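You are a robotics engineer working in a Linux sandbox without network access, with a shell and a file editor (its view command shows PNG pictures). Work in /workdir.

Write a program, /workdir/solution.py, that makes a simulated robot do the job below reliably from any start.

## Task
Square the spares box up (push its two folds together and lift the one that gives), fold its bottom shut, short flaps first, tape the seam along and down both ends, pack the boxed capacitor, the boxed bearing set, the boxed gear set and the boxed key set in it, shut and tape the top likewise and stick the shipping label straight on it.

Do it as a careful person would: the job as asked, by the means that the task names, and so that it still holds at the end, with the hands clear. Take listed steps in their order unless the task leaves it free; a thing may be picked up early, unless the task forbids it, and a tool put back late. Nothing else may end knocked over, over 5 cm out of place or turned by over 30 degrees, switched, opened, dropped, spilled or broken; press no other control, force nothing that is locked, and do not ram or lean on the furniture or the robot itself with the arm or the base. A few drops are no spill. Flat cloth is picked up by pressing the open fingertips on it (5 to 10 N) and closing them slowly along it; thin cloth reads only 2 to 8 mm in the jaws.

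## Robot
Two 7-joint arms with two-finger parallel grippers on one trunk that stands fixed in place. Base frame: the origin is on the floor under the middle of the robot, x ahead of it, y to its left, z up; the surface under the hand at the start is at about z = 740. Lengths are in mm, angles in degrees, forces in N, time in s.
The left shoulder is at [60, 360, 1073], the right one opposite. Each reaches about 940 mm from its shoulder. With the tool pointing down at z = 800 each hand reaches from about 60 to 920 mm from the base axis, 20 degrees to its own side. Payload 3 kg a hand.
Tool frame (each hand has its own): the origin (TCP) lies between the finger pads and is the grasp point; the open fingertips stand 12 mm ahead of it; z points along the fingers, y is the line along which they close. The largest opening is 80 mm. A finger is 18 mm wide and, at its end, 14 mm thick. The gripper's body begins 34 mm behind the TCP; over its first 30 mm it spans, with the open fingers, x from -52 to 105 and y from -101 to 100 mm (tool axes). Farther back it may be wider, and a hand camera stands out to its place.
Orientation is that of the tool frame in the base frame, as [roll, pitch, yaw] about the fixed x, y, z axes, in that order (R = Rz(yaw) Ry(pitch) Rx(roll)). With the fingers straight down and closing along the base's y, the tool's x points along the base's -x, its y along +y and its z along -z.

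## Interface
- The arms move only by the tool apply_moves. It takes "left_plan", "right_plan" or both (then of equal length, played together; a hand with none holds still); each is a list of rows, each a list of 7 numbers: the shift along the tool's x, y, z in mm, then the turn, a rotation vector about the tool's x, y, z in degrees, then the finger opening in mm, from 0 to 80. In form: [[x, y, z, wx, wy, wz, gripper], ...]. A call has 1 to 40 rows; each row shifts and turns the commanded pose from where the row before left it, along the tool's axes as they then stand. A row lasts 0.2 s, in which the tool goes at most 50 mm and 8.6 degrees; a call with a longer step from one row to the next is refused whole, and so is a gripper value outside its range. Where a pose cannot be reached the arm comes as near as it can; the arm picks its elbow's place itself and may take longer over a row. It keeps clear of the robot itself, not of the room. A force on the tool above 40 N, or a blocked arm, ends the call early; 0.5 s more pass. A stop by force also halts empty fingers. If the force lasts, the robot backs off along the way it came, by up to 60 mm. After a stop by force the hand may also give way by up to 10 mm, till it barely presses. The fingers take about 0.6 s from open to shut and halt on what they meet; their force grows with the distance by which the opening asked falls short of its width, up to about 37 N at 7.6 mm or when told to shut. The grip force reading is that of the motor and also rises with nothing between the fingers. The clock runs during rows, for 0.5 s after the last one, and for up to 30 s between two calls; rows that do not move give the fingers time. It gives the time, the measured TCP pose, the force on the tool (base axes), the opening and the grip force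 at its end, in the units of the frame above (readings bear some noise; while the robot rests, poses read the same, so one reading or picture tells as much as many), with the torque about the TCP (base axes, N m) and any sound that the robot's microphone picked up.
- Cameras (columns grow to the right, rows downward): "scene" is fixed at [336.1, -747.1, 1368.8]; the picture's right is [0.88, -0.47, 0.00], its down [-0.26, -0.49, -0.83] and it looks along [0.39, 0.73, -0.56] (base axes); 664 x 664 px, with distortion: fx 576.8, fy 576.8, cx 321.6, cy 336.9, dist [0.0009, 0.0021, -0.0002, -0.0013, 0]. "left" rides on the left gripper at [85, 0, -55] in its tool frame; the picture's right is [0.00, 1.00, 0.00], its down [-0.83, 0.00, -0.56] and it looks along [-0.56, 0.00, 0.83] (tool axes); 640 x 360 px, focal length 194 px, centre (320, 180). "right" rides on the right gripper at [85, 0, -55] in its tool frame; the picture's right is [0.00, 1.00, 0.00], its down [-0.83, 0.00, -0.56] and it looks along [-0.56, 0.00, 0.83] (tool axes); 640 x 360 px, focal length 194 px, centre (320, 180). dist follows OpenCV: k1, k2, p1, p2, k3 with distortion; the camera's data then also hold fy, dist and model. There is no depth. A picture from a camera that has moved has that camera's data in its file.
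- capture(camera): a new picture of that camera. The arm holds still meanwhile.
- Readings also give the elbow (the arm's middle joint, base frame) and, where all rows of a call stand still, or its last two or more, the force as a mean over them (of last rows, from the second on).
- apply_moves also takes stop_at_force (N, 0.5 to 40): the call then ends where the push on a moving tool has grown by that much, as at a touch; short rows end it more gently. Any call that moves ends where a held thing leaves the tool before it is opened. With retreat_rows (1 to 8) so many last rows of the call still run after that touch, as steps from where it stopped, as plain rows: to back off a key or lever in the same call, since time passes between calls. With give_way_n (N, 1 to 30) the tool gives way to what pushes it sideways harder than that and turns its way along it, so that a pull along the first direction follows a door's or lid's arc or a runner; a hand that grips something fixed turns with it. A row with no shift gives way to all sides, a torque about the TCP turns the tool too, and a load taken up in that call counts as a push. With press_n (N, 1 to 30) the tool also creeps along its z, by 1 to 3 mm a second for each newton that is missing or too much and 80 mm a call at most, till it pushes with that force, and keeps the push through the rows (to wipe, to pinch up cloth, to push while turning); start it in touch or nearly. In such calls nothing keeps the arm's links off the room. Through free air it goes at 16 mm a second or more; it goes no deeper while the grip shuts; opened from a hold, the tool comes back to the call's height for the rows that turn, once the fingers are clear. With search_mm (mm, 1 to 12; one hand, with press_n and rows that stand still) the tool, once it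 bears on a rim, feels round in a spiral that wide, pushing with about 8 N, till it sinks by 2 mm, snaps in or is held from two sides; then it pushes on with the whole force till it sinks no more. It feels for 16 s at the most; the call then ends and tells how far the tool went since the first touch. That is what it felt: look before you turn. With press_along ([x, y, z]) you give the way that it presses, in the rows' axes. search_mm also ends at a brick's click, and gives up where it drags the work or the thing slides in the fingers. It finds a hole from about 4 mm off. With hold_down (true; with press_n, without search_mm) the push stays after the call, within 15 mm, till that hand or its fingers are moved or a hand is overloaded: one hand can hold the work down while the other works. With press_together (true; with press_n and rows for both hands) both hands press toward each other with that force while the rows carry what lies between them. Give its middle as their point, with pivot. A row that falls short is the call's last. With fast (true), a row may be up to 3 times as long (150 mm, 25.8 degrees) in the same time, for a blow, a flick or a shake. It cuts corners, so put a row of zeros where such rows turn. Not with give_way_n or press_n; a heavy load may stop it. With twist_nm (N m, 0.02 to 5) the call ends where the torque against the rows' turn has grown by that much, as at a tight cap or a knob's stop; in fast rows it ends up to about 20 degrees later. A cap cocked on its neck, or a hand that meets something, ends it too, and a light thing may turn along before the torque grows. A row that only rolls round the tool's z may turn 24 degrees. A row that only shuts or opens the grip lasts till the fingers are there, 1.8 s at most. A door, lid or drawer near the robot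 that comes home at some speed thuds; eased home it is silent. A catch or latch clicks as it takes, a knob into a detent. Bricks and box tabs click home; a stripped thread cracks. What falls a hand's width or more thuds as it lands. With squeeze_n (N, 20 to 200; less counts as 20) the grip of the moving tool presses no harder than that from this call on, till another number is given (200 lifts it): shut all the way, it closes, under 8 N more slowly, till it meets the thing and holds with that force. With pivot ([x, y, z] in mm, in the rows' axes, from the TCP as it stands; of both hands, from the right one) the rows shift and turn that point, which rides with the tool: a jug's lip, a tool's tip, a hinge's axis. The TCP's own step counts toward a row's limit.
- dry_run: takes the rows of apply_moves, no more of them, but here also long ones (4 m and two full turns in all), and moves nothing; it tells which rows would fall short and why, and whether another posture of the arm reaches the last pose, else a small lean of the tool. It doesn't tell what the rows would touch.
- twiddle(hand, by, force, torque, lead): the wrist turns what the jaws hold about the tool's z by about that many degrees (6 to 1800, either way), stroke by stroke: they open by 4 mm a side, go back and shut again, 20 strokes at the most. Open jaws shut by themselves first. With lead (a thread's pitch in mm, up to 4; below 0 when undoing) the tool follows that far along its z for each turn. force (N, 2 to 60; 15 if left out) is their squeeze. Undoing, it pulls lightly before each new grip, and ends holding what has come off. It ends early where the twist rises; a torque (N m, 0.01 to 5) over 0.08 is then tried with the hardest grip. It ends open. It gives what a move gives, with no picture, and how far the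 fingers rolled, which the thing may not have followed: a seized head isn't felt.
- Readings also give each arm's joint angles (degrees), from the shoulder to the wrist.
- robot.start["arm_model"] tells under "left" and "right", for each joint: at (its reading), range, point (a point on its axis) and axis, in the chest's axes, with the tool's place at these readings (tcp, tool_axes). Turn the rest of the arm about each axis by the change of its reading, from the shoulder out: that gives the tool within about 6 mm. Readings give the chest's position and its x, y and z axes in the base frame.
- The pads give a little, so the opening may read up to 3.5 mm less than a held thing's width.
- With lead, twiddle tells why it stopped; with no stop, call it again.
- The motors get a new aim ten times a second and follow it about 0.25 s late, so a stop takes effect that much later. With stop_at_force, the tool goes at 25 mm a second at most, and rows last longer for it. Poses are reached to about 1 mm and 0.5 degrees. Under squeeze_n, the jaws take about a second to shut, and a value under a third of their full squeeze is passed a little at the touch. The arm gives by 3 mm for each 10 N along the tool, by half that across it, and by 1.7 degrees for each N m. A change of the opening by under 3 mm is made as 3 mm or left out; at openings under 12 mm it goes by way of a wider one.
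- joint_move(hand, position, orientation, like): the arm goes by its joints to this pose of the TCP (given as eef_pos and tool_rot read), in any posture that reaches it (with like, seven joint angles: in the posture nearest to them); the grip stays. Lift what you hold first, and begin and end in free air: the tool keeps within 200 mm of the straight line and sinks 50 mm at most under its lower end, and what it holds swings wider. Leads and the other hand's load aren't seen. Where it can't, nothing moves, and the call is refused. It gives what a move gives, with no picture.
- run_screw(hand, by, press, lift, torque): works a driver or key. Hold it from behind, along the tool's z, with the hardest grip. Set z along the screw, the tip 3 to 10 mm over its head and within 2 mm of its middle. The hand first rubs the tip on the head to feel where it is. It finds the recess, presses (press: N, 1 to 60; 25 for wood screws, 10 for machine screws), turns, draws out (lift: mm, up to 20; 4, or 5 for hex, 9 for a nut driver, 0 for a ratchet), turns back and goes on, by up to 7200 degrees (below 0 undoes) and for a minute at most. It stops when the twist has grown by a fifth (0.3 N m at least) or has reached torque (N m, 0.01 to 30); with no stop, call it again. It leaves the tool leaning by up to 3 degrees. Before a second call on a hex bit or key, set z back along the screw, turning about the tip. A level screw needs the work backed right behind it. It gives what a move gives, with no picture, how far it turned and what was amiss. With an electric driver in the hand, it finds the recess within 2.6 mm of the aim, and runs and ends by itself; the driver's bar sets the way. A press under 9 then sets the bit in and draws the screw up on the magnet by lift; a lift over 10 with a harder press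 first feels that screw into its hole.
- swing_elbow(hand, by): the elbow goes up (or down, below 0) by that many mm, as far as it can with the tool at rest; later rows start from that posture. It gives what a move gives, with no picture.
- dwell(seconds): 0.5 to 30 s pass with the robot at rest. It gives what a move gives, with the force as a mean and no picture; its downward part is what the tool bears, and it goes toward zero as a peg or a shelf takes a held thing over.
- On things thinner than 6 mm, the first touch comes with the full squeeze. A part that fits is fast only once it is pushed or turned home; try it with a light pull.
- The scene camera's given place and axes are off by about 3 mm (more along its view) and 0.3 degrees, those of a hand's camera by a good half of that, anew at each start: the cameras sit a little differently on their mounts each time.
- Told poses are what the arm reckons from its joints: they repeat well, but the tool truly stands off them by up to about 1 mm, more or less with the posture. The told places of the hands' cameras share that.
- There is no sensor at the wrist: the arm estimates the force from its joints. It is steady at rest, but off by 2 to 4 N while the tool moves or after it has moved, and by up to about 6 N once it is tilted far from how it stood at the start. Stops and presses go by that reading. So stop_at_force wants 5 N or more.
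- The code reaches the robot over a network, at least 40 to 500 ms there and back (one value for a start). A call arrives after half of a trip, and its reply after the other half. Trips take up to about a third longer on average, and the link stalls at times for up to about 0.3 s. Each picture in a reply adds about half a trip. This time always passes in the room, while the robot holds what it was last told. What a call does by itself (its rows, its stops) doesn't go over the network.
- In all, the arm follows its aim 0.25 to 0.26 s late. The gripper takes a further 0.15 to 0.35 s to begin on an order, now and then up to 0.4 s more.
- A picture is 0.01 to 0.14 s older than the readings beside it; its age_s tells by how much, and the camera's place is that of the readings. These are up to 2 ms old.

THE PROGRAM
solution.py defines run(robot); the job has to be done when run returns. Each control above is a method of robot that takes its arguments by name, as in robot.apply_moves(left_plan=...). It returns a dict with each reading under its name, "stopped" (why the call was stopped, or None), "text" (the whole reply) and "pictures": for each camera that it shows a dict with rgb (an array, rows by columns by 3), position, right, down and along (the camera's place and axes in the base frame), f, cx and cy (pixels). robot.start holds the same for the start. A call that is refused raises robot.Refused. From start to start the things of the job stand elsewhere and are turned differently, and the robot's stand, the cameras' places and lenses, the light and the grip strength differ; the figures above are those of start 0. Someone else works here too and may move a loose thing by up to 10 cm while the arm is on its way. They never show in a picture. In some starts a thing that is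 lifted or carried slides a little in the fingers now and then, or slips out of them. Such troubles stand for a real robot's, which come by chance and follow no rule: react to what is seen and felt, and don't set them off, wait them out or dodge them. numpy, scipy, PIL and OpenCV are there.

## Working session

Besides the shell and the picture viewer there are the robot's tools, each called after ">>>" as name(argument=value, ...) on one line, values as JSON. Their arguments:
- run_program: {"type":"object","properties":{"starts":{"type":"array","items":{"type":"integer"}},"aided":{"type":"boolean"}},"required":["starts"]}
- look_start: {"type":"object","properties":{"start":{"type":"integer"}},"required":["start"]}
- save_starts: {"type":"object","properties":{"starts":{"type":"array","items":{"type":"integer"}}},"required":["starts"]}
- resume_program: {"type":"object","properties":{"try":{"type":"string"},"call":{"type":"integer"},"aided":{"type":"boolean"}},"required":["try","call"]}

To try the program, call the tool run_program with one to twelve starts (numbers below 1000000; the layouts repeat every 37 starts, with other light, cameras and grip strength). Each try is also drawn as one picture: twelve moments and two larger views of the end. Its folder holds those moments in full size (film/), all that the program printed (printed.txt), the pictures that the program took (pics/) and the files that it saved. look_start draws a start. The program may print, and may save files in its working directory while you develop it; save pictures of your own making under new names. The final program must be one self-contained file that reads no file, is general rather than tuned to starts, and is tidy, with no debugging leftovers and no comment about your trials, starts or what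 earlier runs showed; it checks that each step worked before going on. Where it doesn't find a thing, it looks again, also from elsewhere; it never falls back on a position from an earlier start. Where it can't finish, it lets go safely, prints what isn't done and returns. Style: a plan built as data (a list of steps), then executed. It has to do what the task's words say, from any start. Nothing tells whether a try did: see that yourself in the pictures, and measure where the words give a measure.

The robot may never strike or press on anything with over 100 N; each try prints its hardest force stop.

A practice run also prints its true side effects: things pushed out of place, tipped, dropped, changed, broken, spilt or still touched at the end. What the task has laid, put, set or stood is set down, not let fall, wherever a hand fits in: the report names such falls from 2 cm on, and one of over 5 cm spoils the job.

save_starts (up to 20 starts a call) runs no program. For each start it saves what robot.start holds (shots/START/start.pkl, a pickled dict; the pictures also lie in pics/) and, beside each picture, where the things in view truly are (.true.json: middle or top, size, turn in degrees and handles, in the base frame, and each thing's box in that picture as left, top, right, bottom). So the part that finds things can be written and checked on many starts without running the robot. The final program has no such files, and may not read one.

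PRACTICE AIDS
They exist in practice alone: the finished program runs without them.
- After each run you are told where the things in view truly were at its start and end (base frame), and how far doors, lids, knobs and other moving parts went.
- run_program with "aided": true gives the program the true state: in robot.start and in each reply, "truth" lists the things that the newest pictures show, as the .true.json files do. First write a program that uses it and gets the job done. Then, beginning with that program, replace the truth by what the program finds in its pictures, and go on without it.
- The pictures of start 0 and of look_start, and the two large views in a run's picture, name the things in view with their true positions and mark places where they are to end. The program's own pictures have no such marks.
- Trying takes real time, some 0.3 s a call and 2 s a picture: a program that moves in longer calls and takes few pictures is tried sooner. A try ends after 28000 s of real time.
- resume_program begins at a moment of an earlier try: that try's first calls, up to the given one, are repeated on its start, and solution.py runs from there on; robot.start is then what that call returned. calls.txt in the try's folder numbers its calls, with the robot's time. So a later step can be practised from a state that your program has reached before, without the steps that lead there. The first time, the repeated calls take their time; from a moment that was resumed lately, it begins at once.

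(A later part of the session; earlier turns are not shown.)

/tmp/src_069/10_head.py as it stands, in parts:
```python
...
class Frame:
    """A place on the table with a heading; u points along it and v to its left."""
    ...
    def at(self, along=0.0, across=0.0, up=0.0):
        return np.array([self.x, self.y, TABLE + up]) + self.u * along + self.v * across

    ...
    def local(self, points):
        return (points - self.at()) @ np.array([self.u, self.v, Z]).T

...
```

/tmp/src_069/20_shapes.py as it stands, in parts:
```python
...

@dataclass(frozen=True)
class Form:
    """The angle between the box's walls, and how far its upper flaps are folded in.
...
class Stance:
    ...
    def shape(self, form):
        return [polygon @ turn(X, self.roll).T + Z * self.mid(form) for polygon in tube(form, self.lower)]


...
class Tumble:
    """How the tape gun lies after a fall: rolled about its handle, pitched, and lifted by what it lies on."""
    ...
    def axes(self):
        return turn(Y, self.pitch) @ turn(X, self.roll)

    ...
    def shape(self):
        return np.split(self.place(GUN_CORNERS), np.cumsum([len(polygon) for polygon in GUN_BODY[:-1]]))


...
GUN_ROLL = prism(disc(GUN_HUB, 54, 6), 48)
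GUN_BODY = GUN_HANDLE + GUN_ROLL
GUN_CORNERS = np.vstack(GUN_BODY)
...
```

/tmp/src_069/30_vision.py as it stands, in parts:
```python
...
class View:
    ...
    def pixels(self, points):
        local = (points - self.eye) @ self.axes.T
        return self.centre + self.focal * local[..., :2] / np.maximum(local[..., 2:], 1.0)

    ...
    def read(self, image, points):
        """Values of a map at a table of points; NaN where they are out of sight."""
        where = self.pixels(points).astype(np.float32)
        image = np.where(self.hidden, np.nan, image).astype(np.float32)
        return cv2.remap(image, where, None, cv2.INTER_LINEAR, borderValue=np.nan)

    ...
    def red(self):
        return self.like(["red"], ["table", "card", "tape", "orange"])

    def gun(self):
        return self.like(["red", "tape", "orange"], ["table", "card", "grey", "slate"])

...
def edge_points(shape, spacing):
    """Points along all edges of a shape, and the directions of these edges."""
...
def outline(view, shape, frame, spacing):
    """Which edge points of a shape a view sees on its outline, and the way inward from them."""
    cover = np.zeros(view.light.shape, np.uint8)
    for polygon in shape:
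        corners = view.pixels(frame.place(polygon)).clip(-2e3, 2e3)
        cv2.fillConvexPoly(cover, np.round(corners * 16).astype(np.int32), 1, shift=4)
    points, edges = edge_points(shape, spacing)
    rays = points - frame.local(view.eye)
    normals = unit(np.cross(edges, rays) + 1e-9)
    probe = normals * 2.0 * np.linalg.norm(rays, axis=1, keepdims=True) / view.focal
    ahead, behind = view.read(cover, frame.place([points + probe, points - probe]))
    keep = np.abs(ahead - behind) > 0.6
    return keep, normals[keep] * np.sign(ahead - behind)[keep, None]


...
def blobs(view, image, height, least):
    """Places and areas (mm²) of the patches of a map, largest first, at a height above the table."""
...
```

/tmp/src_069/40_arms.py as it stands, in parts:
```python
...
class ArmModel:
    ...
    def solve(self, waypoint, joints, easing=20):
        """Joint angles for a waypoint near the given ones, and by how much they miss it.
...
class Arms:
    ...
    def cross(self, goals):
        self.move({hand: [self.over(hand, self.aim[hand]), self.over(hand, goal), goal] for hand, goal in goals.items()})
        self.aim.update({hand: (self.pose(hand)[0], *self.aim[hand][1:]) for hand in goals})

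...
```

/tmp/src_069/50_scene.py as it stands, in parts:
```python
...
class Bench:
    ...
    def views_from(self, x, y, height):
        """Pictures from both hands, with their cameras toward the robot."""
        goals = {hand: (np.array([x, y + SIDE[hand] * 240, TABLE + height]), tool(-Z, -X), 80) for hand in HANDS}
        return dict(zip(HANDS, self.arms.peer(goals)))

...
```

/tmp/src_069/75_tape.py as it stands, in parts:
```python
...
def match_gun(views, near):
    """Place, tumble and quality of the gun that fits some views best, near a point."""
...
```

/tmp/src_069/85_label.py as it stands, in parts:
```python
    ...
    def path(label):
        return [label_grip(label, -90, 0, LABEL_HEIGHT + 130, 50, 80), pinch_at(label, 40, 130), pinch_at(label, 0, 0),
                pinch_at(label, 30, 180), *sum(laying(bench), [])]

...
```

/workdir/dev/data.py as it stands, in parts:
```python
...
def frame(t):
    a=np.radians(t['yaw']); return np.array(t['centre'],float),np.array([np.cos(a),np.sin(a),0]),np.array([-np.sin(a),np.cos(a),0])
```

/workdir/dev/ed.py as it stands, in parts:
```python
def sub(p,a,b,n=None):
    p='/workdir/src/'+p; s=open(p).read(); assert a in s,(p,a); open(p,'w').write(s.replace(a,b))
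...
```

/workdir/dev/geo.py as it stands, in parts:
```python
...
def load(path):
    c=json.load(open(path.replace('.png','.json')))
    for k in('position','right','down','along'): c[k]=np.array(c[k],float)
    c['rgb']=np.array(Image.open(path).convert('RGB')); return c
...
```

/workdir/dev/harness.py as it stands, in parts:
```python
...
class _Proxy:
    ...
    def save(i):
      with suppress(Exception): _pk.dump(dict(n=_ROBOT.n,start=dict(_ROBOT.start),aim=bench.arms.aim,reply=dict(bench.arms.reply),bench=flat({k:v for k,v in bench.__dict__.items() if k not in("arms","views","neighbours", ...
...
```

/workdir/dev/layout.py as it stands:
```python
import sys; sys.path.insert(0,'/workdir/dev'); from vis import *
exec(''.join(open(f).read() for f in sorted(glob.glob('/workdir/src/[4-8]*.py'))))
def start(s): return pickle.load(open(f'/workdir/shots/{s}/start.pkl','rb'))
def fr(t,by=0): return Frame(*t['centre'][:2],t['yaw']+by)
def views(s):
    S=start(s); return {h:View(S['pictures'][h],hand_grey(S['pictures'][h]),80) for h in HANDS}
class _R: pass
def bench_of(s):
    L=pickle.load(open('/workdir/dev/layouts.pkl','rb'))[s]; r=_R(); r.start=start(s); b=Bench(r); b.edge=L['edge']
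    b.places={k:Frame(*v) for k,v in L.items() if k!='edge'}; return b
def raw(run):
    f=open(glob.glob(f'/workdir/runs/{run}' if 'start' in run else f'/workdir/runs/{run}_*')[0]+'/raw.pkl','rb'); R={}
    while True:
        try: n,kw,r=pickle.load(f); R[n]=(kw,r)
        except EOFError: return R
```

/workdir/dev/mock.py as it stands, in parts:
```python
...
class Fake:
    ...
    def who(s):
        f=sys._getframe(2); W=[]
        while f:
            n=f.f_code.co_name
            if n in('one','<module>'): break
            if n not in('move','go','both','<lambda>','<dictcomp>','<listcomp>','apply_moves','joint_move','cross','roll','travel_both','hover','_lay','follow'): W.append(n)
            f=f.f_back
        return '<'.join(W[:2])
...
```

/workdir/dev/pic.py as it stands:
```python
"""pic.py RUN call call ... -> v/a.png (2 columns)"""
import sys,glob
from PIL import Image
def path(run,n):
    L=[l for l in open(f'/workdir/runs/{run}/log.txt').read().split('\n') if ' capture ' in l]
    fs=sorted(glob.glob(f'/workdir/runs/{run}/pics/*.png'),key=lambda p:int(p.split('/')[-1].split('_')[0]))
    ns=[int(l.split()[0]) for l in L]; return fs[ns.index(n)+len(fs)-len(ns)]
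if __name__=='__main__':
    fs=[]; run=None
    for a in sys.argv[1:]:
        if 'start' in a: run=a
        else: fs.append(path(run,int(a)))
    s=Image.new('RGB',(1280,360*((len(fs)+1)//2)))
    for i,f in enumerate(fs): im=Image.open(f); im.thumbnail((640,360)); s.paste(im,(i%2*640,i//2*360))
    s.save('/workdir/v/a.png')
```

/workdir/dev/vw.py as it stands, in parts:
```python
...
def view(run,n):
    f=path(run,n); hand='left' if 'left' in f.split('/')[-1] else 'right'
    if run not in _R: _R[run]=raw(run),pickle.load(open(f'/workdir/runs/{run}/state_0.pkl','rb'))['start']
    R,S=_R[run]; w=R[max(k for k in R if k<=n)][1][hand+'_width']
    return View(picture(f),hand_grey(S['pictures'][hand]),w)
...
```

```bash
cd /workdir; ls -d runs/0[5-6]* | wc -l; grep -B1 "out of reach" runs/05[5-9]*/log.txt runs/06*/log.txt | grep -v "^--" | sed -E 's/runs.//; s/.log.txt//; s/apply_moves //; s/\| l .*//; s/approached as far as the arm can: //; s/ +/ /g; s/\(1 is at the shoulder\)//' | cut -c1-200; python3 - <<'E'
import sys; sys.path.insert(0,'dev')
from layout import *
R=raw('069_start26')
for n in (32,33,36,37,38,40): print(n,R[n][1]['left_joint angles'],R[n][1]['left_elbow'])
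print(start(26)['arm_model']['left']['range'])
E
```

```text
67
056_start15-36 t90.2 travel:645<stand_box:994<succeeds:1515 
056_start15: >> left hand out of reach, row 8 (row 8: the arm would meet the robot's body; short by 21.0 mm and 0.0 degrees)
056_start18-124 t307.0 roll:1216<near_end:1265<tape_seam:1290 
056_start18: >> right hand out of reach, row 8 (row 8: joint 4 at its end ; short by 5.0 mm and 0.0 degrees)
056_start18-140 t345.1 travel:645<travel_both:649<is_taped:1301 
056_start18: >> left hand out of reach, row 6 (row 6: the arm would meet the other arm; short by 13.0 mm and 7.0 degrees)
056_start18-208 t498.3 travel:645<travel_both:649<is_taped:1301 
056_start18: >> left hand out of reach, row 6 (row 6: the arm would meet the other arm; short by 7.0 mm and 4.0 degrees)
056_start18-277 t650.4 travel:645<travel_both:649<is_taped:1301 
056_start18: >> left hand out of reach, row 6 (row 6: the arm would meet the other arm; short by 7.0 mm and 3.0 degrees)
056_start31-4 t11.2 travel:645<views_of:740<see_flat_box:813 
056_start31: >> left hand out of reach, row 15 (row 15: the arm is stretched; short by 23.0 mm and 0.0 degrees)
056_start31-6 t14.2 get_clear:1503<succeeds:1515<<genexpr>:1524 
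056_start31: >> left hand out of reach, row 1 (row 1: the arm is stretched; short by 8.0 mm and 0.0 degrees)
056_start31-8 t16.8 get_clear:1503<succeeds:1515<<genexpr>:1524 
056_start31: >> left hand out of reach, row 1 (row 1: the arm is stretched; short by 8.0 mm and 0.0 degrees)
056_start31-10 t19.2 get_clear:1503<succeeds:1515<<genexpr>:1524 
056_start31: >> left hand out of reach, row 1 (row 1: the arm is stretched; short by 8.0 mm and 0.0 degrees)
056_start4-139 t339.2 travel:645<travel_both:649<is_taped:1301 
056_start4: >> left hand out of reach, row 10 (row 10: the arm would meet the other arm; short by 6.0 mm and 3.0 degrees)
061_start31-420 t1040.4 swing_elbow lift_elbow:742<lay_label:1732<stick_label:1752 
061_start31: >> right hand out of reach, row 1
063_start13-176 t397.9 cross:747<travel:769<shut_flaps:1545 
063_start13: >> left hand out of reach, row 10 (row 10: the arm would meet the other arm; short by 3.0 mm and 2.0 degrees)
063_start13-179 t407.5 cross:747<travel:777<shut_flaps:1545 
063_start13: >> left hand out of reach, row 13 (row 13: the arm would meet the other arm; short by 17.0 mm and 0.0 degrees)
063_start13-198 t445.6 cross:747<travel:769<shut_flaps:1545 
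063_start13: >> left hand out of reach, row 11 (row 11: the arm would meet the other arm; short by 13.0 mm and 7.0 degrees)
063_start13-201 t455.9 cross:747<travel:777<shut_flaps:1545 
063_start13: >> left hand out of reach, row 13 (row 13: the arm would meet the other arm; short by 17.0 mm and 0.0 degrees)
064_start13-176 t398.4 settle_box:1277<tape_seam:1604<_exp:1970 
064_start13: >> left hand out of reach, row 2 (row 2: the arm would meet the other arm; short by 6.0 mm and 0.0 degrees)
064_start13-180 t403.9 rise:731<get_clear:1855<outcome:1869 
064_start13: >> left hand out of reach, row 1 (row 1: the arm would meet the other arm; short by 38.0 mm and 0.0 degrees)
064_start13-183 t407.3 rise:731<travel:767<peer:788 
064_start13: >> left hand out of reach, row 1 (row 1: the arm would meet the other arm; short by 6.0 mm and 0.0 degrees)
064_start13-184 t408.2 travel:773<peer:788<views_of:902 
064_start13: >> left hand out of reach, row 1 (row 1: the arm would meet the other arm; short by 43.0 mm and 0.0 degrees)
064_start13-197 t443.3 settle_box:1277<tape_seam:1604<_exp:1970 
064_start13: >> left hand out of reach, row 2 (row 2: the arm would meet the other arm; short by 5.0 mm and 0.0 degrees)
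064_start13-201 t448.9 rise:731<get_clear:1855<outcome:1869 
064_start13: >> left hand out of reach, row 1 (row 1: the arm would meet the other arm; short by 37.0 mm and 0.0 degrees)
064_start13-204 t453.2 rise:731<travel:767<peer:788 
064_start13: >> left hand out of reach, row 1 (row 1: the arm would meet the other arm; short by 11.0 mm and 0.0 degrees)
064_start13-205 t454.1 travel:773<peer:788<views_of:902 
064_start13: >> left hand out of reach, row 1 (row 1: the arm would meet the other arm; short by 44.0 mm and 0.0 degrees)
066_start0-334 t773.7 rise:732<travel:768<lower_part:1687 
066_start0: >> left hand out of reach, row 1 (row 1: joint 7 at its end ; short by 10.0 mm and 0.0 degrees)
066_start0-335 t774.6 travel:774<lower_part:1687<pack:1702 
066_start0: >> left hand out of reach, row 1 (row 1: joint 7 at its end ; short by 10.0 mm and 1.0 degrees)
067_start22-450 t990.0 cross:750<travel:772<right_gun:1470 
067_start22: >> right hand out of reach, row 5 (row 5: the arm is stretched; short by 31.0 mm and 0.0 degrees)
067_start22-453 t1006.2 cross:750<travel:780<right_gun:1470 
067_start22: >> right hand out of reach, row 10 (row 10: joint 7 at its end ; short by 11.0 mm and 0.0 degrees)
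067_start23-8 t15.7 cross:750<travel:772<travel_both:783 
067_start23: >> left hand out of reach, row 6 (row 6: the arm would meet the other arm; short by 5.0 mm and 2.0 degrees)
069_start26-40 t79.7 stand_box:1199<outcome:1945<attempt:1956 
069_start26: >> left hand out of reach, row 6 (row 6: joint 5 at its end ; short by 3.0 mm and 1.0 degrees)
32 [16.2, 37.7, 8.0, 117.2, -10.8, 25.6, -62.6] [303.9, 277.1, 1273.2]
33 [16.2, 5.3, 18.4, 106.5, -1.6, 68.3, -55.0] [155.0, 305.1, 1380.1]
36 [13.6, 15.6, 50.0, 144.4, -117.4, 73.5, 61.5] [177.1, 267.1, 1362.9]
37 [19.1, 29.8, 43.8, 141.9, -124.5, 83.7, 65.8] [237.9, 238.1, 1318.1]
38 [16.3, 31.6, 41.4, 137.5, -129.2, 80.1, 63.3] [253.9, 246.1, 1310.1]
40 [-15.7, 20.6, 54.7, 141.1, -163.7, 47.7, 65.0] [228.1, 337.0, 1352.1]
[[-164.0, 164.0], [-99.0, 99.0], [-164.0, 164.0], [6.0, 174.0], [-164.0, 164.0], [-33.0, 179.0], [-209.0, 119.0]]
```

```bash
cd /workdir && sed -n '/^== 8/,$p' runs/069_start32/log.txt | grep -v "  fit" | sed -E 's/apply_moves //; s/\| l [^|]*\|/|/; s/ +/ /g' | cut -c1-190 | tail -75 | head -60
```

```text
100 t222.8 bring_gun:1584<tape_seam:1639<outcome:1945 | r [ 617.2 -438.5 1034.9] F[ 3.4 -2. -2.5] w0.0 STOP stopped in row 14 (right hand): the held thing left the tool; the commanded pose i
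 >> heard: thud
 >> stopped in row 14 (right hand): the held thing left the tool; the commanded pose is now the measured one
101 t223.5 withdraw:1624<tape_seam:1641<outcome:1945 | r [ 617.1 -438.5 1034.7] F[ 3.4 -1.9 -2.6] w0.0
102 t226.9 withdraw:1625<tape_seam:1641<outcome:1945 | r [ 617.3 -438.6 1034.5] F[ 3.4 -1.1 -2.3] w0.0
103 t228.1 withdraw:1626<tape_seam:1641<outcome:1945 | r [ 616.6 -414. 1059.2] F[ 2.2 -2.8 -3.5] w0.0
104 t229.3 grip:723<get_clear:1931<outcome:1950 | r [ 616.5 -414.1 1059.2] F[ 2.9 -2.6 -3.7] w0.0
105 t230.3 get_clear:1935<outcome:1950<attempt:1956 | r [ 616.4 -414.1 1059.3] F[ 3.1 -2. -3.6] w0.0
106 t233.0 joint_move swing:739<travel:771<peer:791 | r [ 609.3 -302.7 1110.3] F[ 0.2 -0.9 -1.2] w0.0
107 t235.1 cross:750<travel:772<peer:791 | r [ 609.5 -233.2 1110.4] F[ 0.4 -1.2 0.8] w80.0
108 t235.1 capture look:671<peer:792<views_of:905 left
109 t235.1 capture look:671<peer:792<views_of:905 right
110 t238.3 cross:750<travel:772<park:786 | r [ 469.6 -440. 1100. ] F[ 1.3 0.2 -0.1] w80.0
111 t241.8 cross:750<travel:772<peer:791 | r [ 470. -439.9 1099.8] F[ 1.5 -0.3 -1.9] w80.0
112 t241.8 capture look:671<peer:792<is_taped:1654 left
113 t245.5 cross:750<travel:772<peer:791 | r [ 470.9 -290. 1150.2] F[ 0.1 -0.1 -0.4] w80.0
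114 t245.5 capture look:671<peer:792<views_from:901 left
115 t245.5 capture look:671<peer:792<views_from:901 right
116 t249.2 cross:750<travel:772<peer:791 | r [ 626.3 -359.2 1090.3] F[ 1.7 0.7 -1.3] w80.0
117 t249.2 capture look:671<peer:792<views_of:905 left
118 t249.2 capture look:671<peer:792<views_of:905 right
119 t259.5 cross:750<travel:772<peer:791 | r [ 600. -369.4 1150.6] F[ 2.1 0.5 -2. ] w80.0
120 t259.5 capture look:671<peer:792<views_from:901 left
121 t259.5 capture look:671<peer:792<views_from:901 right
122 t263.2 cross:750<travel:772<peer:791 | r [ 635.5 -354.7 1090. ] F[ 1.2 0.3 -0.1] w80.0
123 t263.2 capture look:671<peer:792<views_of:905 left
124 t263.2 capture look:671<peer:792<views_of:905 right
125 t273.9 cross:750<travel:772<peer:791 | r [ 600. -139.7 1149.8] F[-0.4 -0.9 -1. ] w80.0
126 t273.9 capture look:671<peer:792<views_from:901 left
127 t273.9 capture look:671<peer:792<views_from:901 right
128 t277.8 cross:750<travel:772<peer:791 | r [ 641.9 -350. 1090.1] F[-0.5 -0.1 0. ] w80.0
129 t277.8 capture look:671<peer:792<views_of:905 left
130 t277.8 capture look:671<peer:792<views_of:905 right
131 t288.1 cross:750<travel:772<peer:791 | r [ 400.8 -239.8 1149.7] F[ 2.9 0.6 -0.3] w80.0
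132 t288.1 capture look:671<peer:792<views_from:901 left
133 t288.1 capture look:671<peer:792<views_from:901 right
134 t291.8 cross:750<travel:772<peer:791 | r [ 627.3 -351.9 1089.9] F[ 1.6 0.9 -1.7] w80.0
135 t291.8 capture look:671<peer:792<views_of:905 left
136 t291.8 capture look:671<peer:792<views_of:905 right
137 t301.3 cross:750<travel:772<peer:791 | r [ 610.6 -215.8 1110. ] F[ 1.2 -0.2 -0.1] w80.0
138 t301.3 capture look:671<peer:792<views_of:905 left
139 t301.3 capture look:671<peer:792<views_of:905 right
140 t304.6 cross:750<travel:772<park:786 | r [ 469.5 -440.4 1099.6] F[ 0.7 2.3 -0.5] w80.0
141 t308.0 cross:750<travel:772<peer:791 | r [ 469.6 -440. 1099.8] F[ 1.4 0.2 -1.5] w80.0
142 t308.0 capture look:671<peer:792<is_taped:1654 left
143 t311.5 cross:750<travel:772<peer:791 | r [ 470.2 -290.3 1150. ] F[ 0.4 0.6 -1.1] w80.0
144 t311.5 capture look:671<peer:792<views_from:901 left
145 t311.5 capture look:671<peer:792<views_from:901 right
146 t315.2 cross:750<travel:772<peer:791 | r [ 630.2 -352.8 1090.4] F[-0.2 0.1 -0.4] w80.0
147 t315.2 capture look:671<peer:792<views_of:905 left
148 t315.2 capture look:671<peer:792<views_of:905 right
149 t325.3 cross:750<travel:772<peer:791 | r [ 600.2 -369.4 1150. ] F[ 1.3 1.5 -0.8] w80.0
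150 t325.3 capture look:671<peer:792<views_from:901 left
151 t325.3 capture look:671<peer:792<views_from:901 right
152 t328.9 cross:750<travel:772<peer:791 | r [ 634.5 -352.7 1090.7] F[0.5 0.4 0.7] w80.0
153 t328.9 capture look:671<peer:792<views_of:905 left
154 t328.9 capture look:671<peer:792<views_of:905 right
155 t339.4 cross:750<travel:772<peer:791 | r [ 599.4 -139.4 1149.6] F[ 1.2 0.5 -0.8] w80.0
156 t339.4 capture look:671<peer:792<views_from:901 left
157 t339.4 capture look:671<peer:792<views_from:901 right
```

View /workdir/runs/069_start32/film.png

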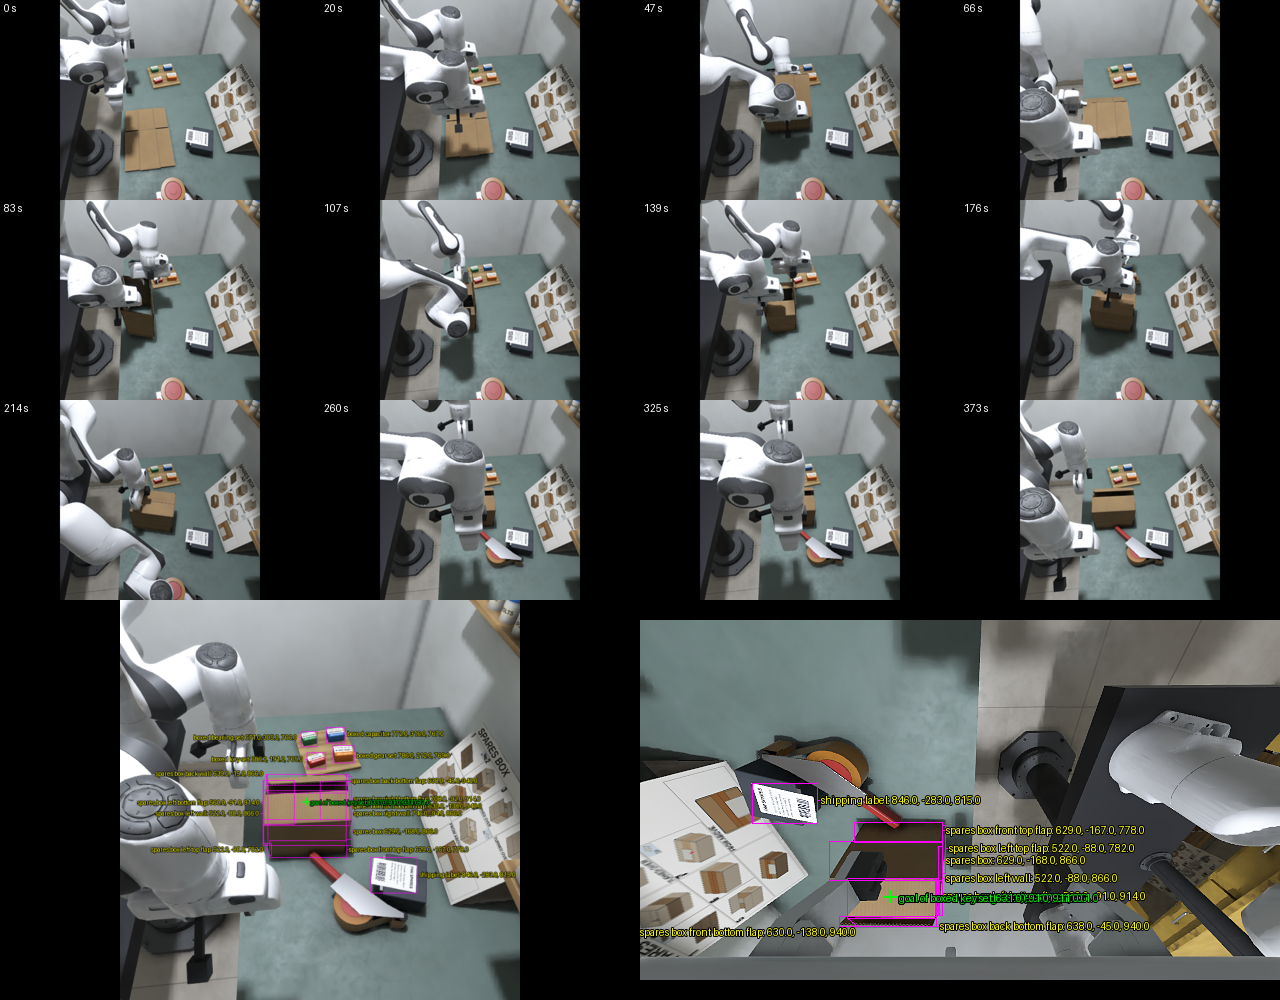

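```bash
cd /workdir && python3 dev/pic.py 069_start32 117 118 129 130 && cat > /tmp/t.py <<'E'
exec(open('/workdir/dev/vw.py').read())
np.set_printoptions(precision=1,suppress=True)
import time
for a,b in((117,118),(123,124),(129,130)):
    V=[view('069_start32',a),view('069_start32',b)]
    print(blobs(V[1],V[1].red(),50,900))
    t=time.time(); print(match_gun(V,np.array([650,-230,790.])),time.time()-t)
T=pickle.load(open('/workdir/runs/069_start32/truth_118.pkl','rb')); print(T.get('red tape gun'))
E
python3 /tmp/t.py; sed -n '/^118 /,/^119 /p' runs/069_start32/log.txt | grep refined
```

```text
[array([ 667.8, -240.3,  790. ]), array([ 717.3, -362.6,  790. ])]
(Frame(x=np.float64(735.8784374219579), y=np.float64(-345.8760460481995), yaw=np.float64(-49.2433595153973)), Tumble(roll=np.float64(195.13398566465506), pitch=np.float64(-5.482678648004108), lift=np.float64(0.39245498151885483)), np.float64(0.10718366185137877)) 6.895310878753662
[array([ 671.5, -235.1,  790. ]), array([ 718.4, -359.7,  790. ])]
(Frame(x=np.float64(737.3205052892401), y=np.float64(-342.300466559098), yaw=np.float64(308.49167399868946)), Tumble(roll=np.float64(190.65293049724139), pitch=np.float64(-5.775239618811166), lift=np.float64(-1.9790871478699976)), np.float64(0.0659238742192491)) 6.882722854614258
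[array([ 670.6, -233.1,  790. ])]
(Frame(x=np.float64(721.8184410114008), y=np.float64(-323.5281225518403), yaw=np.float64(297.6766382761401)), Tumble(roll=np.float64(99.77592672891032), pitch=np.float64(-5.769260120489438), lift=np.float64(0.10269110026803338)), np.float64(0.04987629268282319)) 6.934682369232178
None
      fit refined [ 736.  -345.8  310.6] [194.8  -5.7  -0. ] q0.37
      fit refined [ 736.  -345.8  -49.3] [194.5  -5.5  -0. ] q0.37
      fit refined [ 734.5 -345.9  -49. ] [184.1  -0.4   5.5] q0.32
      fit refined [ 732.2 -347.5  309.7] [172.7   3.4  -1.1] q0.31
      fit refined [ 737.8 -345.7  291.6] [13.9  3.4  3.7] q0.35
      fit refined [ 680.1 -285.1  111.1] [-83.7 -35.7   0. ] q0.38
```

View /workdir/v/a.png

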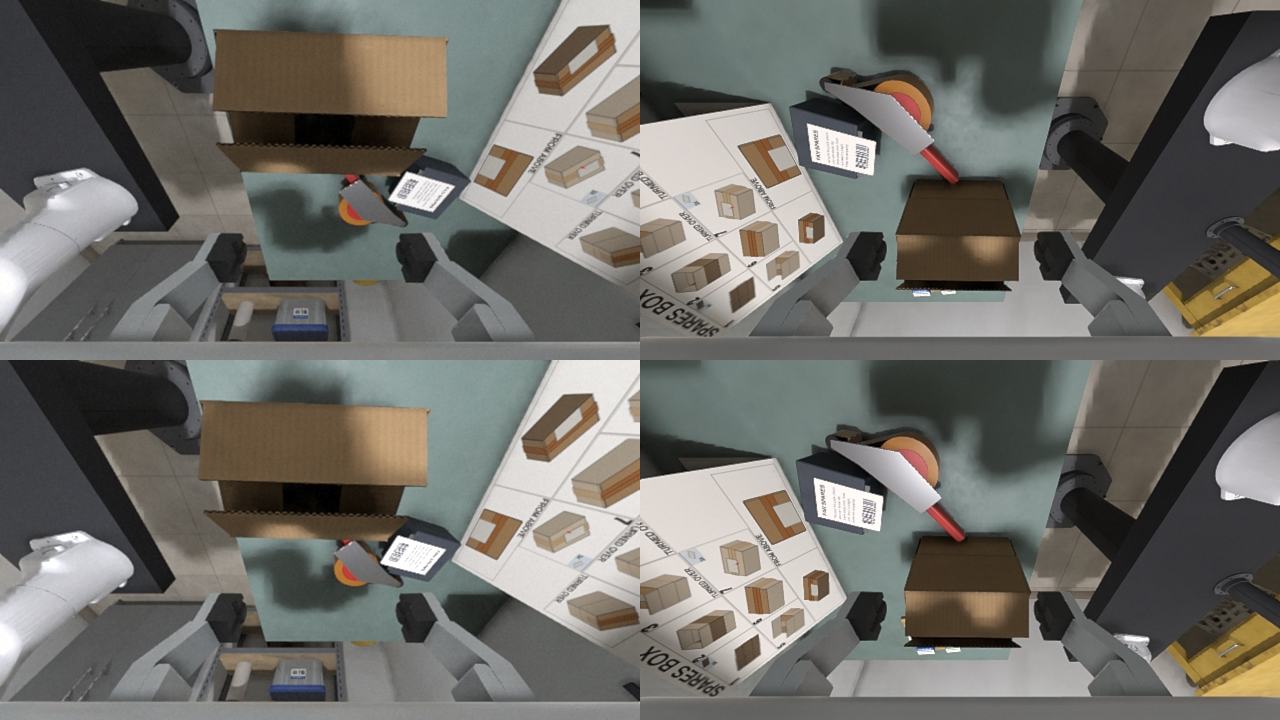

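```bash
cd /workdir; for d in runs/0[5-6]*; do n=$(sed -n '/^== [1-9]/,$p' $d/log.txt 2>/dev/null | grep -c "capture.*views_from.*right"); t=$(grep -c "heard: .*thud" $d/log.txt 2>/dev/null); g=$(grep -c "right hand.: the held thing left" $d/log.txt 2>/dev/null); [ "$n" != 0 -o "$g" != 0 ] && echo "$d lookouts $n thuds $t lost $g"; done; cat dev/pic.py
```

```text
runs/056_start4 lookouts 12 thuds 1 lost 2
runs/057_start18 lookouts 0 thuds 0 lost 2
runs/057_start5 lookouts 8 thuds 1 lost 2
runs/060_start31 lookouts 0 thuds 0 lost 6
runs/061_start31 lookouts 0 thuds 0 lost 2
runs/062_start13 lookouts 4 thuds 0 lost 0
runs/063_start13 lookouts 2 thuds 0 lost 0
runs/065_start13 lookouts 1 thuds 0 lost 0
runs/066_start8 lookouts 0 thuds 0 lost 2
runs/067_start11 lookouts 0 thuds 0 lost 2
runs/067_start22 lookouts 2 thuds 1 lost 2
runs/067_start24 lookouts 0 thuds 0 lost 2
runs/067_start3 lookouts 0 thuds 0 lost 2
runs/068_start22 lookouts 6 thuds 0 lost 0
runs/069_start32 lookouts 8 thuds 1 lost 2
"""pic.py RUN call call ... -> v/a.png (2 columns)"""
import sys,glob
from PIL import Image
def path(run,n):
    L=[l for l in open(f'/workdir/runs/{run}/log.txt').read().split('\n') if ' capture ' in l]
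    fs=sorted(glob.glob(f'/workdir/runs/{run}/pics/*.png'),key=lambda p:int(p.split('/')[-1].split('_')[0]))
    ns=[int(l.split()[0]) for l in L]; return fs[ns.index(n)+len(fs)-len(ns)]
if __name__=='__main__':
    fs=[]; run=None
    for a in sys.argv[1:]:
        if 'start' in a: run=a
        else: fs.append(path(run,int(a)))
    s=Image.new('RGB',(1280,360*((len(fs)+1)//2)))
    for i,f in enumerate(fs): im=Image.open(f); im.thumbnail((640,360)); s.paste(im,(i%2*640,i//2*360))
    s.save('/workdir/v/a.png')
```

```bash
cd /workdir && for r in 056_start4 057_start5 062_start13 063_start13 065_start13; do echo $r $(sed -n '/^== [1-9]/,$p' runs/$r/log.txt | grep "capture.*views_.*right" | awk '{printf "%s%s ", $1, ($4 ~ /views_from/)?"L":""}'); done; cat > /tmp/t.py <<'E'
exec(open('/workdir/dev/vw.py').read())
np.set_printoptions(precision=0,suppress=True)
v=view('069_start32',118); im=np.array(Image.open(path('069_start32',118)).convert('RGB'))
S=4; x0,y0=160,50
c=cv2.resize(im[y0:y0+150,x0:x0+180],None,fx=S,fy=S,interpolation=cv2.INTER_CUBIC)
Image.fromarray(c).save('/workdir/v/a.png')
E
python3 /tmp/t.py
```

```text
056_start4 6 18 29 39 47 57 67 76 138 158 168L 171L 174L 177L 184L 187L 190L 193L 200L 203L 206L 209L
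057_start5 6 14 26 37 47 58 68 78 87 106 114L 117L 120L 123L 126 134L 137L 140L 143L 146
062_start13 105L 108 126L 130 143L 146 160L 163
063_start13 130 133 139L 142 157L 160 164 172 175 183 194 197 204
065_start13 167 170 180 252 258L 261 265 292
```

View /workdir/v/a.png

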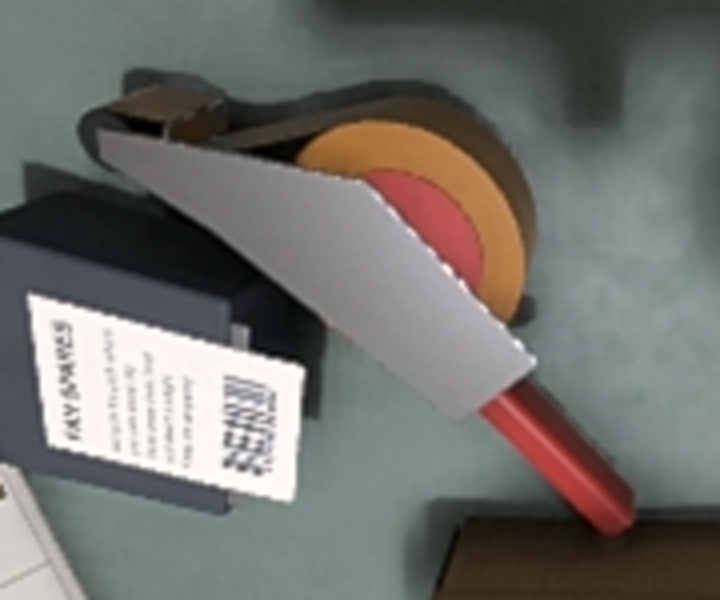

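```bash
cd /workdir && cat > /tmp/t.py <<'E'
exec(open('/workdir/dev/vw.py').read())
np.set_printoptions(precision=0,suppress=True)
v=view('069_start32',118)
P=np.array([(100,130),(365,180),(538,362),(458,420),(100,160),(625,520)])/4+(160,50)-0.375
for place,t in ((Frame(736,-345.8,-49.3),Tumble(194,-5.5,0)),(Frame(734.5,-345.9,-49),Tumble(184,0,3))):
  for z in (0,4):
    O,A,B=place.place(t.place(np.array([(0,0,z),(1,0,z),(0,1,z)],float))); A=A-O; B=B-O
    out=[]
    for p in P:
        ray=(p-v.centre)/v.focal@v.axes[:2]+v.axes[2]
        out.append(np.linalg.solve(np.column_stack([A,B,-ray]),v.eye-O)[:2])
    print(np.array(out).round().tolist())
E
python3 /tmp/t.py; python3 dev/pic.py 056_start4 168 171 057_start5 114 117 120 126 065_start13 258 261
```

```text
[[143.0, -32.0], [68.0, 23.0], [-36.0, 17.0], [-28.0, -30.0], [138.0, -41.0], [-132.0, -13.0]]
[[144.0, -33.0], [68.0, 22.0], [-37.0, 17.0], [-29.0, -31.0], [138.0, -42.0], [-135.0, -14.0]]
[[147.0, -39.0], [67.0, 24.0], [-37.0, 22.0], [-32.0, -28.0], [141.0, -49.0], [-131.0, -7.0]]
[[148.0, -41.0], [67.0, 23.0], [-38.0, 20.0], [-33.0, -30.0], [142.0, -51.0], [-133.0, -8.0]]
```

View /workdir/v/a.png

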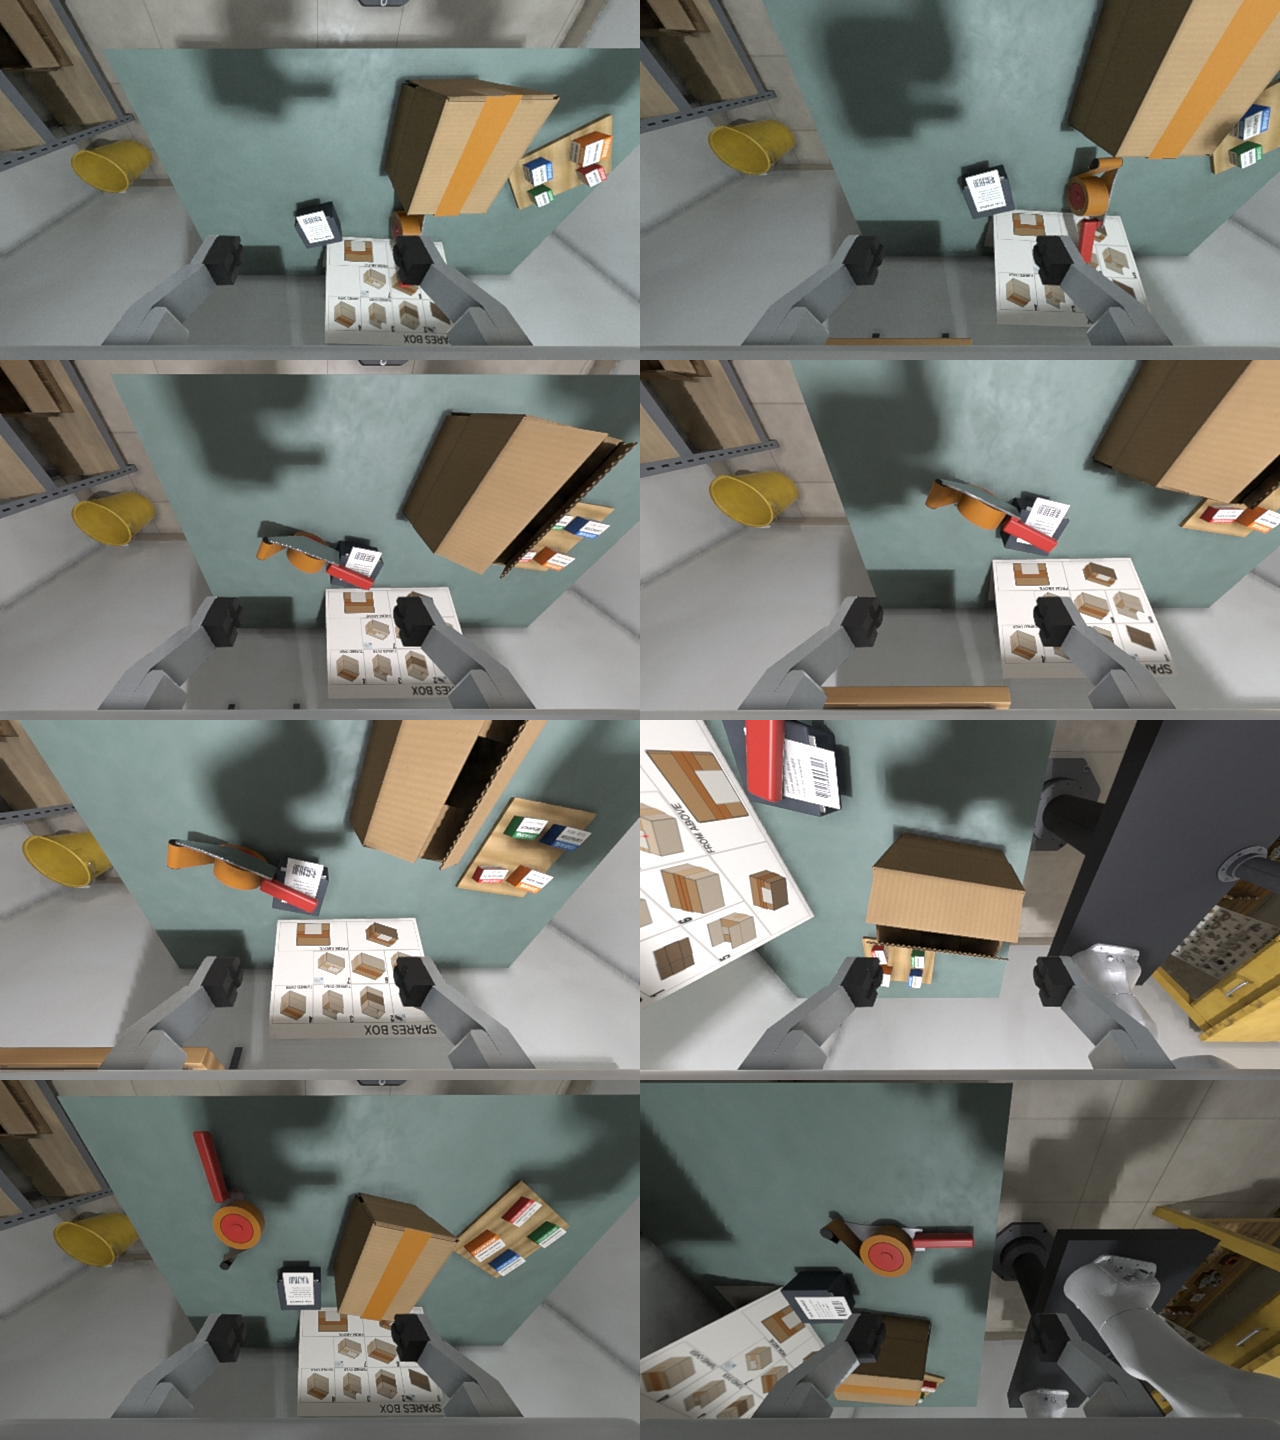

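```bash
cd /workdir && PYTHONPATH=dev python3 - <<'E'
from ed import *
sub('20_shapes.py','''@dataclass(frozen=True)
class Tumble:''','''class Screened(list):
    """A shape whose last polygon is of another colour, and hides the rest from those who face it."""

    def hides_from(self, eye):
        a, b, c = self[-1][:3]
        return np.cross(b - a, c - b) @ (eye - a) > 0


@dataclass(frozen=True)
class Tumble:''')
sub('20_shapes.py','''        return np.split(self.place(GUN_CORNERS), np.cumsum([len(polygon) for polygon in GUN_BODY[:-1]]))
''','''        corners = self.place(np.vstack([GUN_CORNERS, GUN_PLATE]))
        return Screened(np.split(corners, np.cumsum([len(polygon) for polygon in GUN_BODY])))
''')
sub('20_shapes.py','''GUN_BODY = ''','''GUN_PLATE = np.array([(-42, 20, 2), (68, 23, 2), (146, -40, 2), (140, -52, 2), (-42, -30, 2)])
GUN_BODY = ''')
sub('30_vision.py','''    for polygon in shape:
        corners = view.pixels(frame.place(polygon)).clip(-2e3, 2e3)
        cv2.fillConvexPoly(cover, np.round(corners * 16).astype(np.int32), 1, shift=4)
    points, edges = edge_points(shape, spacing)
    rays = points - frame.local(view.eye)
''','''    eye, fills = frame.local(view.eye), [1] * len(shape)
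    if isinstance(shape, Screened):
        fills[-1:] = [0] * int(shape.hides_from(eye))
    for polygon, fill in zip(shape, fills):
        corners = view.pixels(frame.place(polygon)).clip(-2e3, 2e3)
        cv2.fillConvexPoly(cover, np.round(corners * 16).astype(np.int32), fill, shift=4)
    points, edges = edge_points(shape, spacing)
    rays = points - eye
''')
E
cat > dev/guns.py <<'E'
exec(open('/workdir/dev/vw.py').read())
import time
np.set_printoptions(precision=0,suppress=True)
CASES=[('069_start32',(115,117,118),(668,-240)),('069_start32',(121,123,124),(668,-240)),('069_start32',(127,129,130),(668,-240)),
 ('057_start5',(114,117),(870,-300)),('057_start5',(117,120),(870,-300)),('056_start4',(171,174),(930,-100)),('062_start13',(105,107,108),None),('063_start13',(139,141,142),None),('063_start13',(157,159,160),None),('067_start22',(0,),None)][:9]
def draw(v,run,n,place,t):
    im=np.array(Image.open(path(run,n)).convert('RGB')); m=v.gun()
    im=np.hstack([im,np.dstack([m*255]*3).astype(np.uint8)]); S=2; im=cv2.resize(im,None,fx=S,fy=S)
    keep,_=outline(v,t.shape,place,5); px=v.pixels(place.place(edge_points(t.shape,5)[0][keep]))
    for p in px: cv2.circle(im,tuple(((p+.25)*S).astype(int)),1,(0,255,255),-1)
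    c=(v.pixels(place.at(up=30))*S).astype(int); x=np.clip(c[0]-130,0,1280-260); y=np.clip(c[1]-130,0,720-260)
    return np.hstack([im[y:y+260,x:x+260],im[y:y+260,x+1280:x+1280+260]])
rows=[]
for run,ns,near in CASES:
    V=[view(run,n) for n in ns]
    near=np.array([*near,790.]) if near else blobs(V[-1],V[-1].red(),50,900)[0]
    t=time.time(); place,tu,q=match_gun(V,near); print(run,ns,np.array(astuple(place)),np.array(astuple(tu)),round(q,2),round(time.time()-t))
    r=np.hstack([draw(v,run,n,place,tu) for v,n in zip(V,ns)]); rows.append(np.pad(r,((0,0),(0,1560-r.shape[1]),(0,0))))
Image.fromarray(np.vstack([rows[i] for i in (0,2,3,5)])).save('/workdir/v/a.png')
E
python3 dev/guns.py
```

```text
069_start32 (115, 117, 118) [ 736. -348.  -50.] [186.  -5.  -0.] 0.31 11
069_start32 (121, 123, 124) [ 739. -343.  -51.] [191.  -6.  -0.] 0.24 11
069_start32 (127, 129, 130) [ 739. -343.  311.] [188.  -0.   0.] 0.22 10
057_start5 (114, 117) [ 775. -191.   60.] [-115.   13.    0.] 0.29 8
057_start5 (117, 120) [ 781. -199.   46.] [68. 34. -0.] 0.34 7
056_start4 (171, 174) [1051.    5.    8.] [-81.   8.  -0.] 0.49 6Traceback (most recent call last):
  File "/workdir/dev/guns.py", line 15, in <module>
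    V=[view(run,n) for n in ns]
       ~~~~^^^^^^^
  File "<string>", line 13, in view
FileNotFoundError: [Errno 2] No such file or directory: '/workdir/runs/062_start13/state_0.pkl'
```

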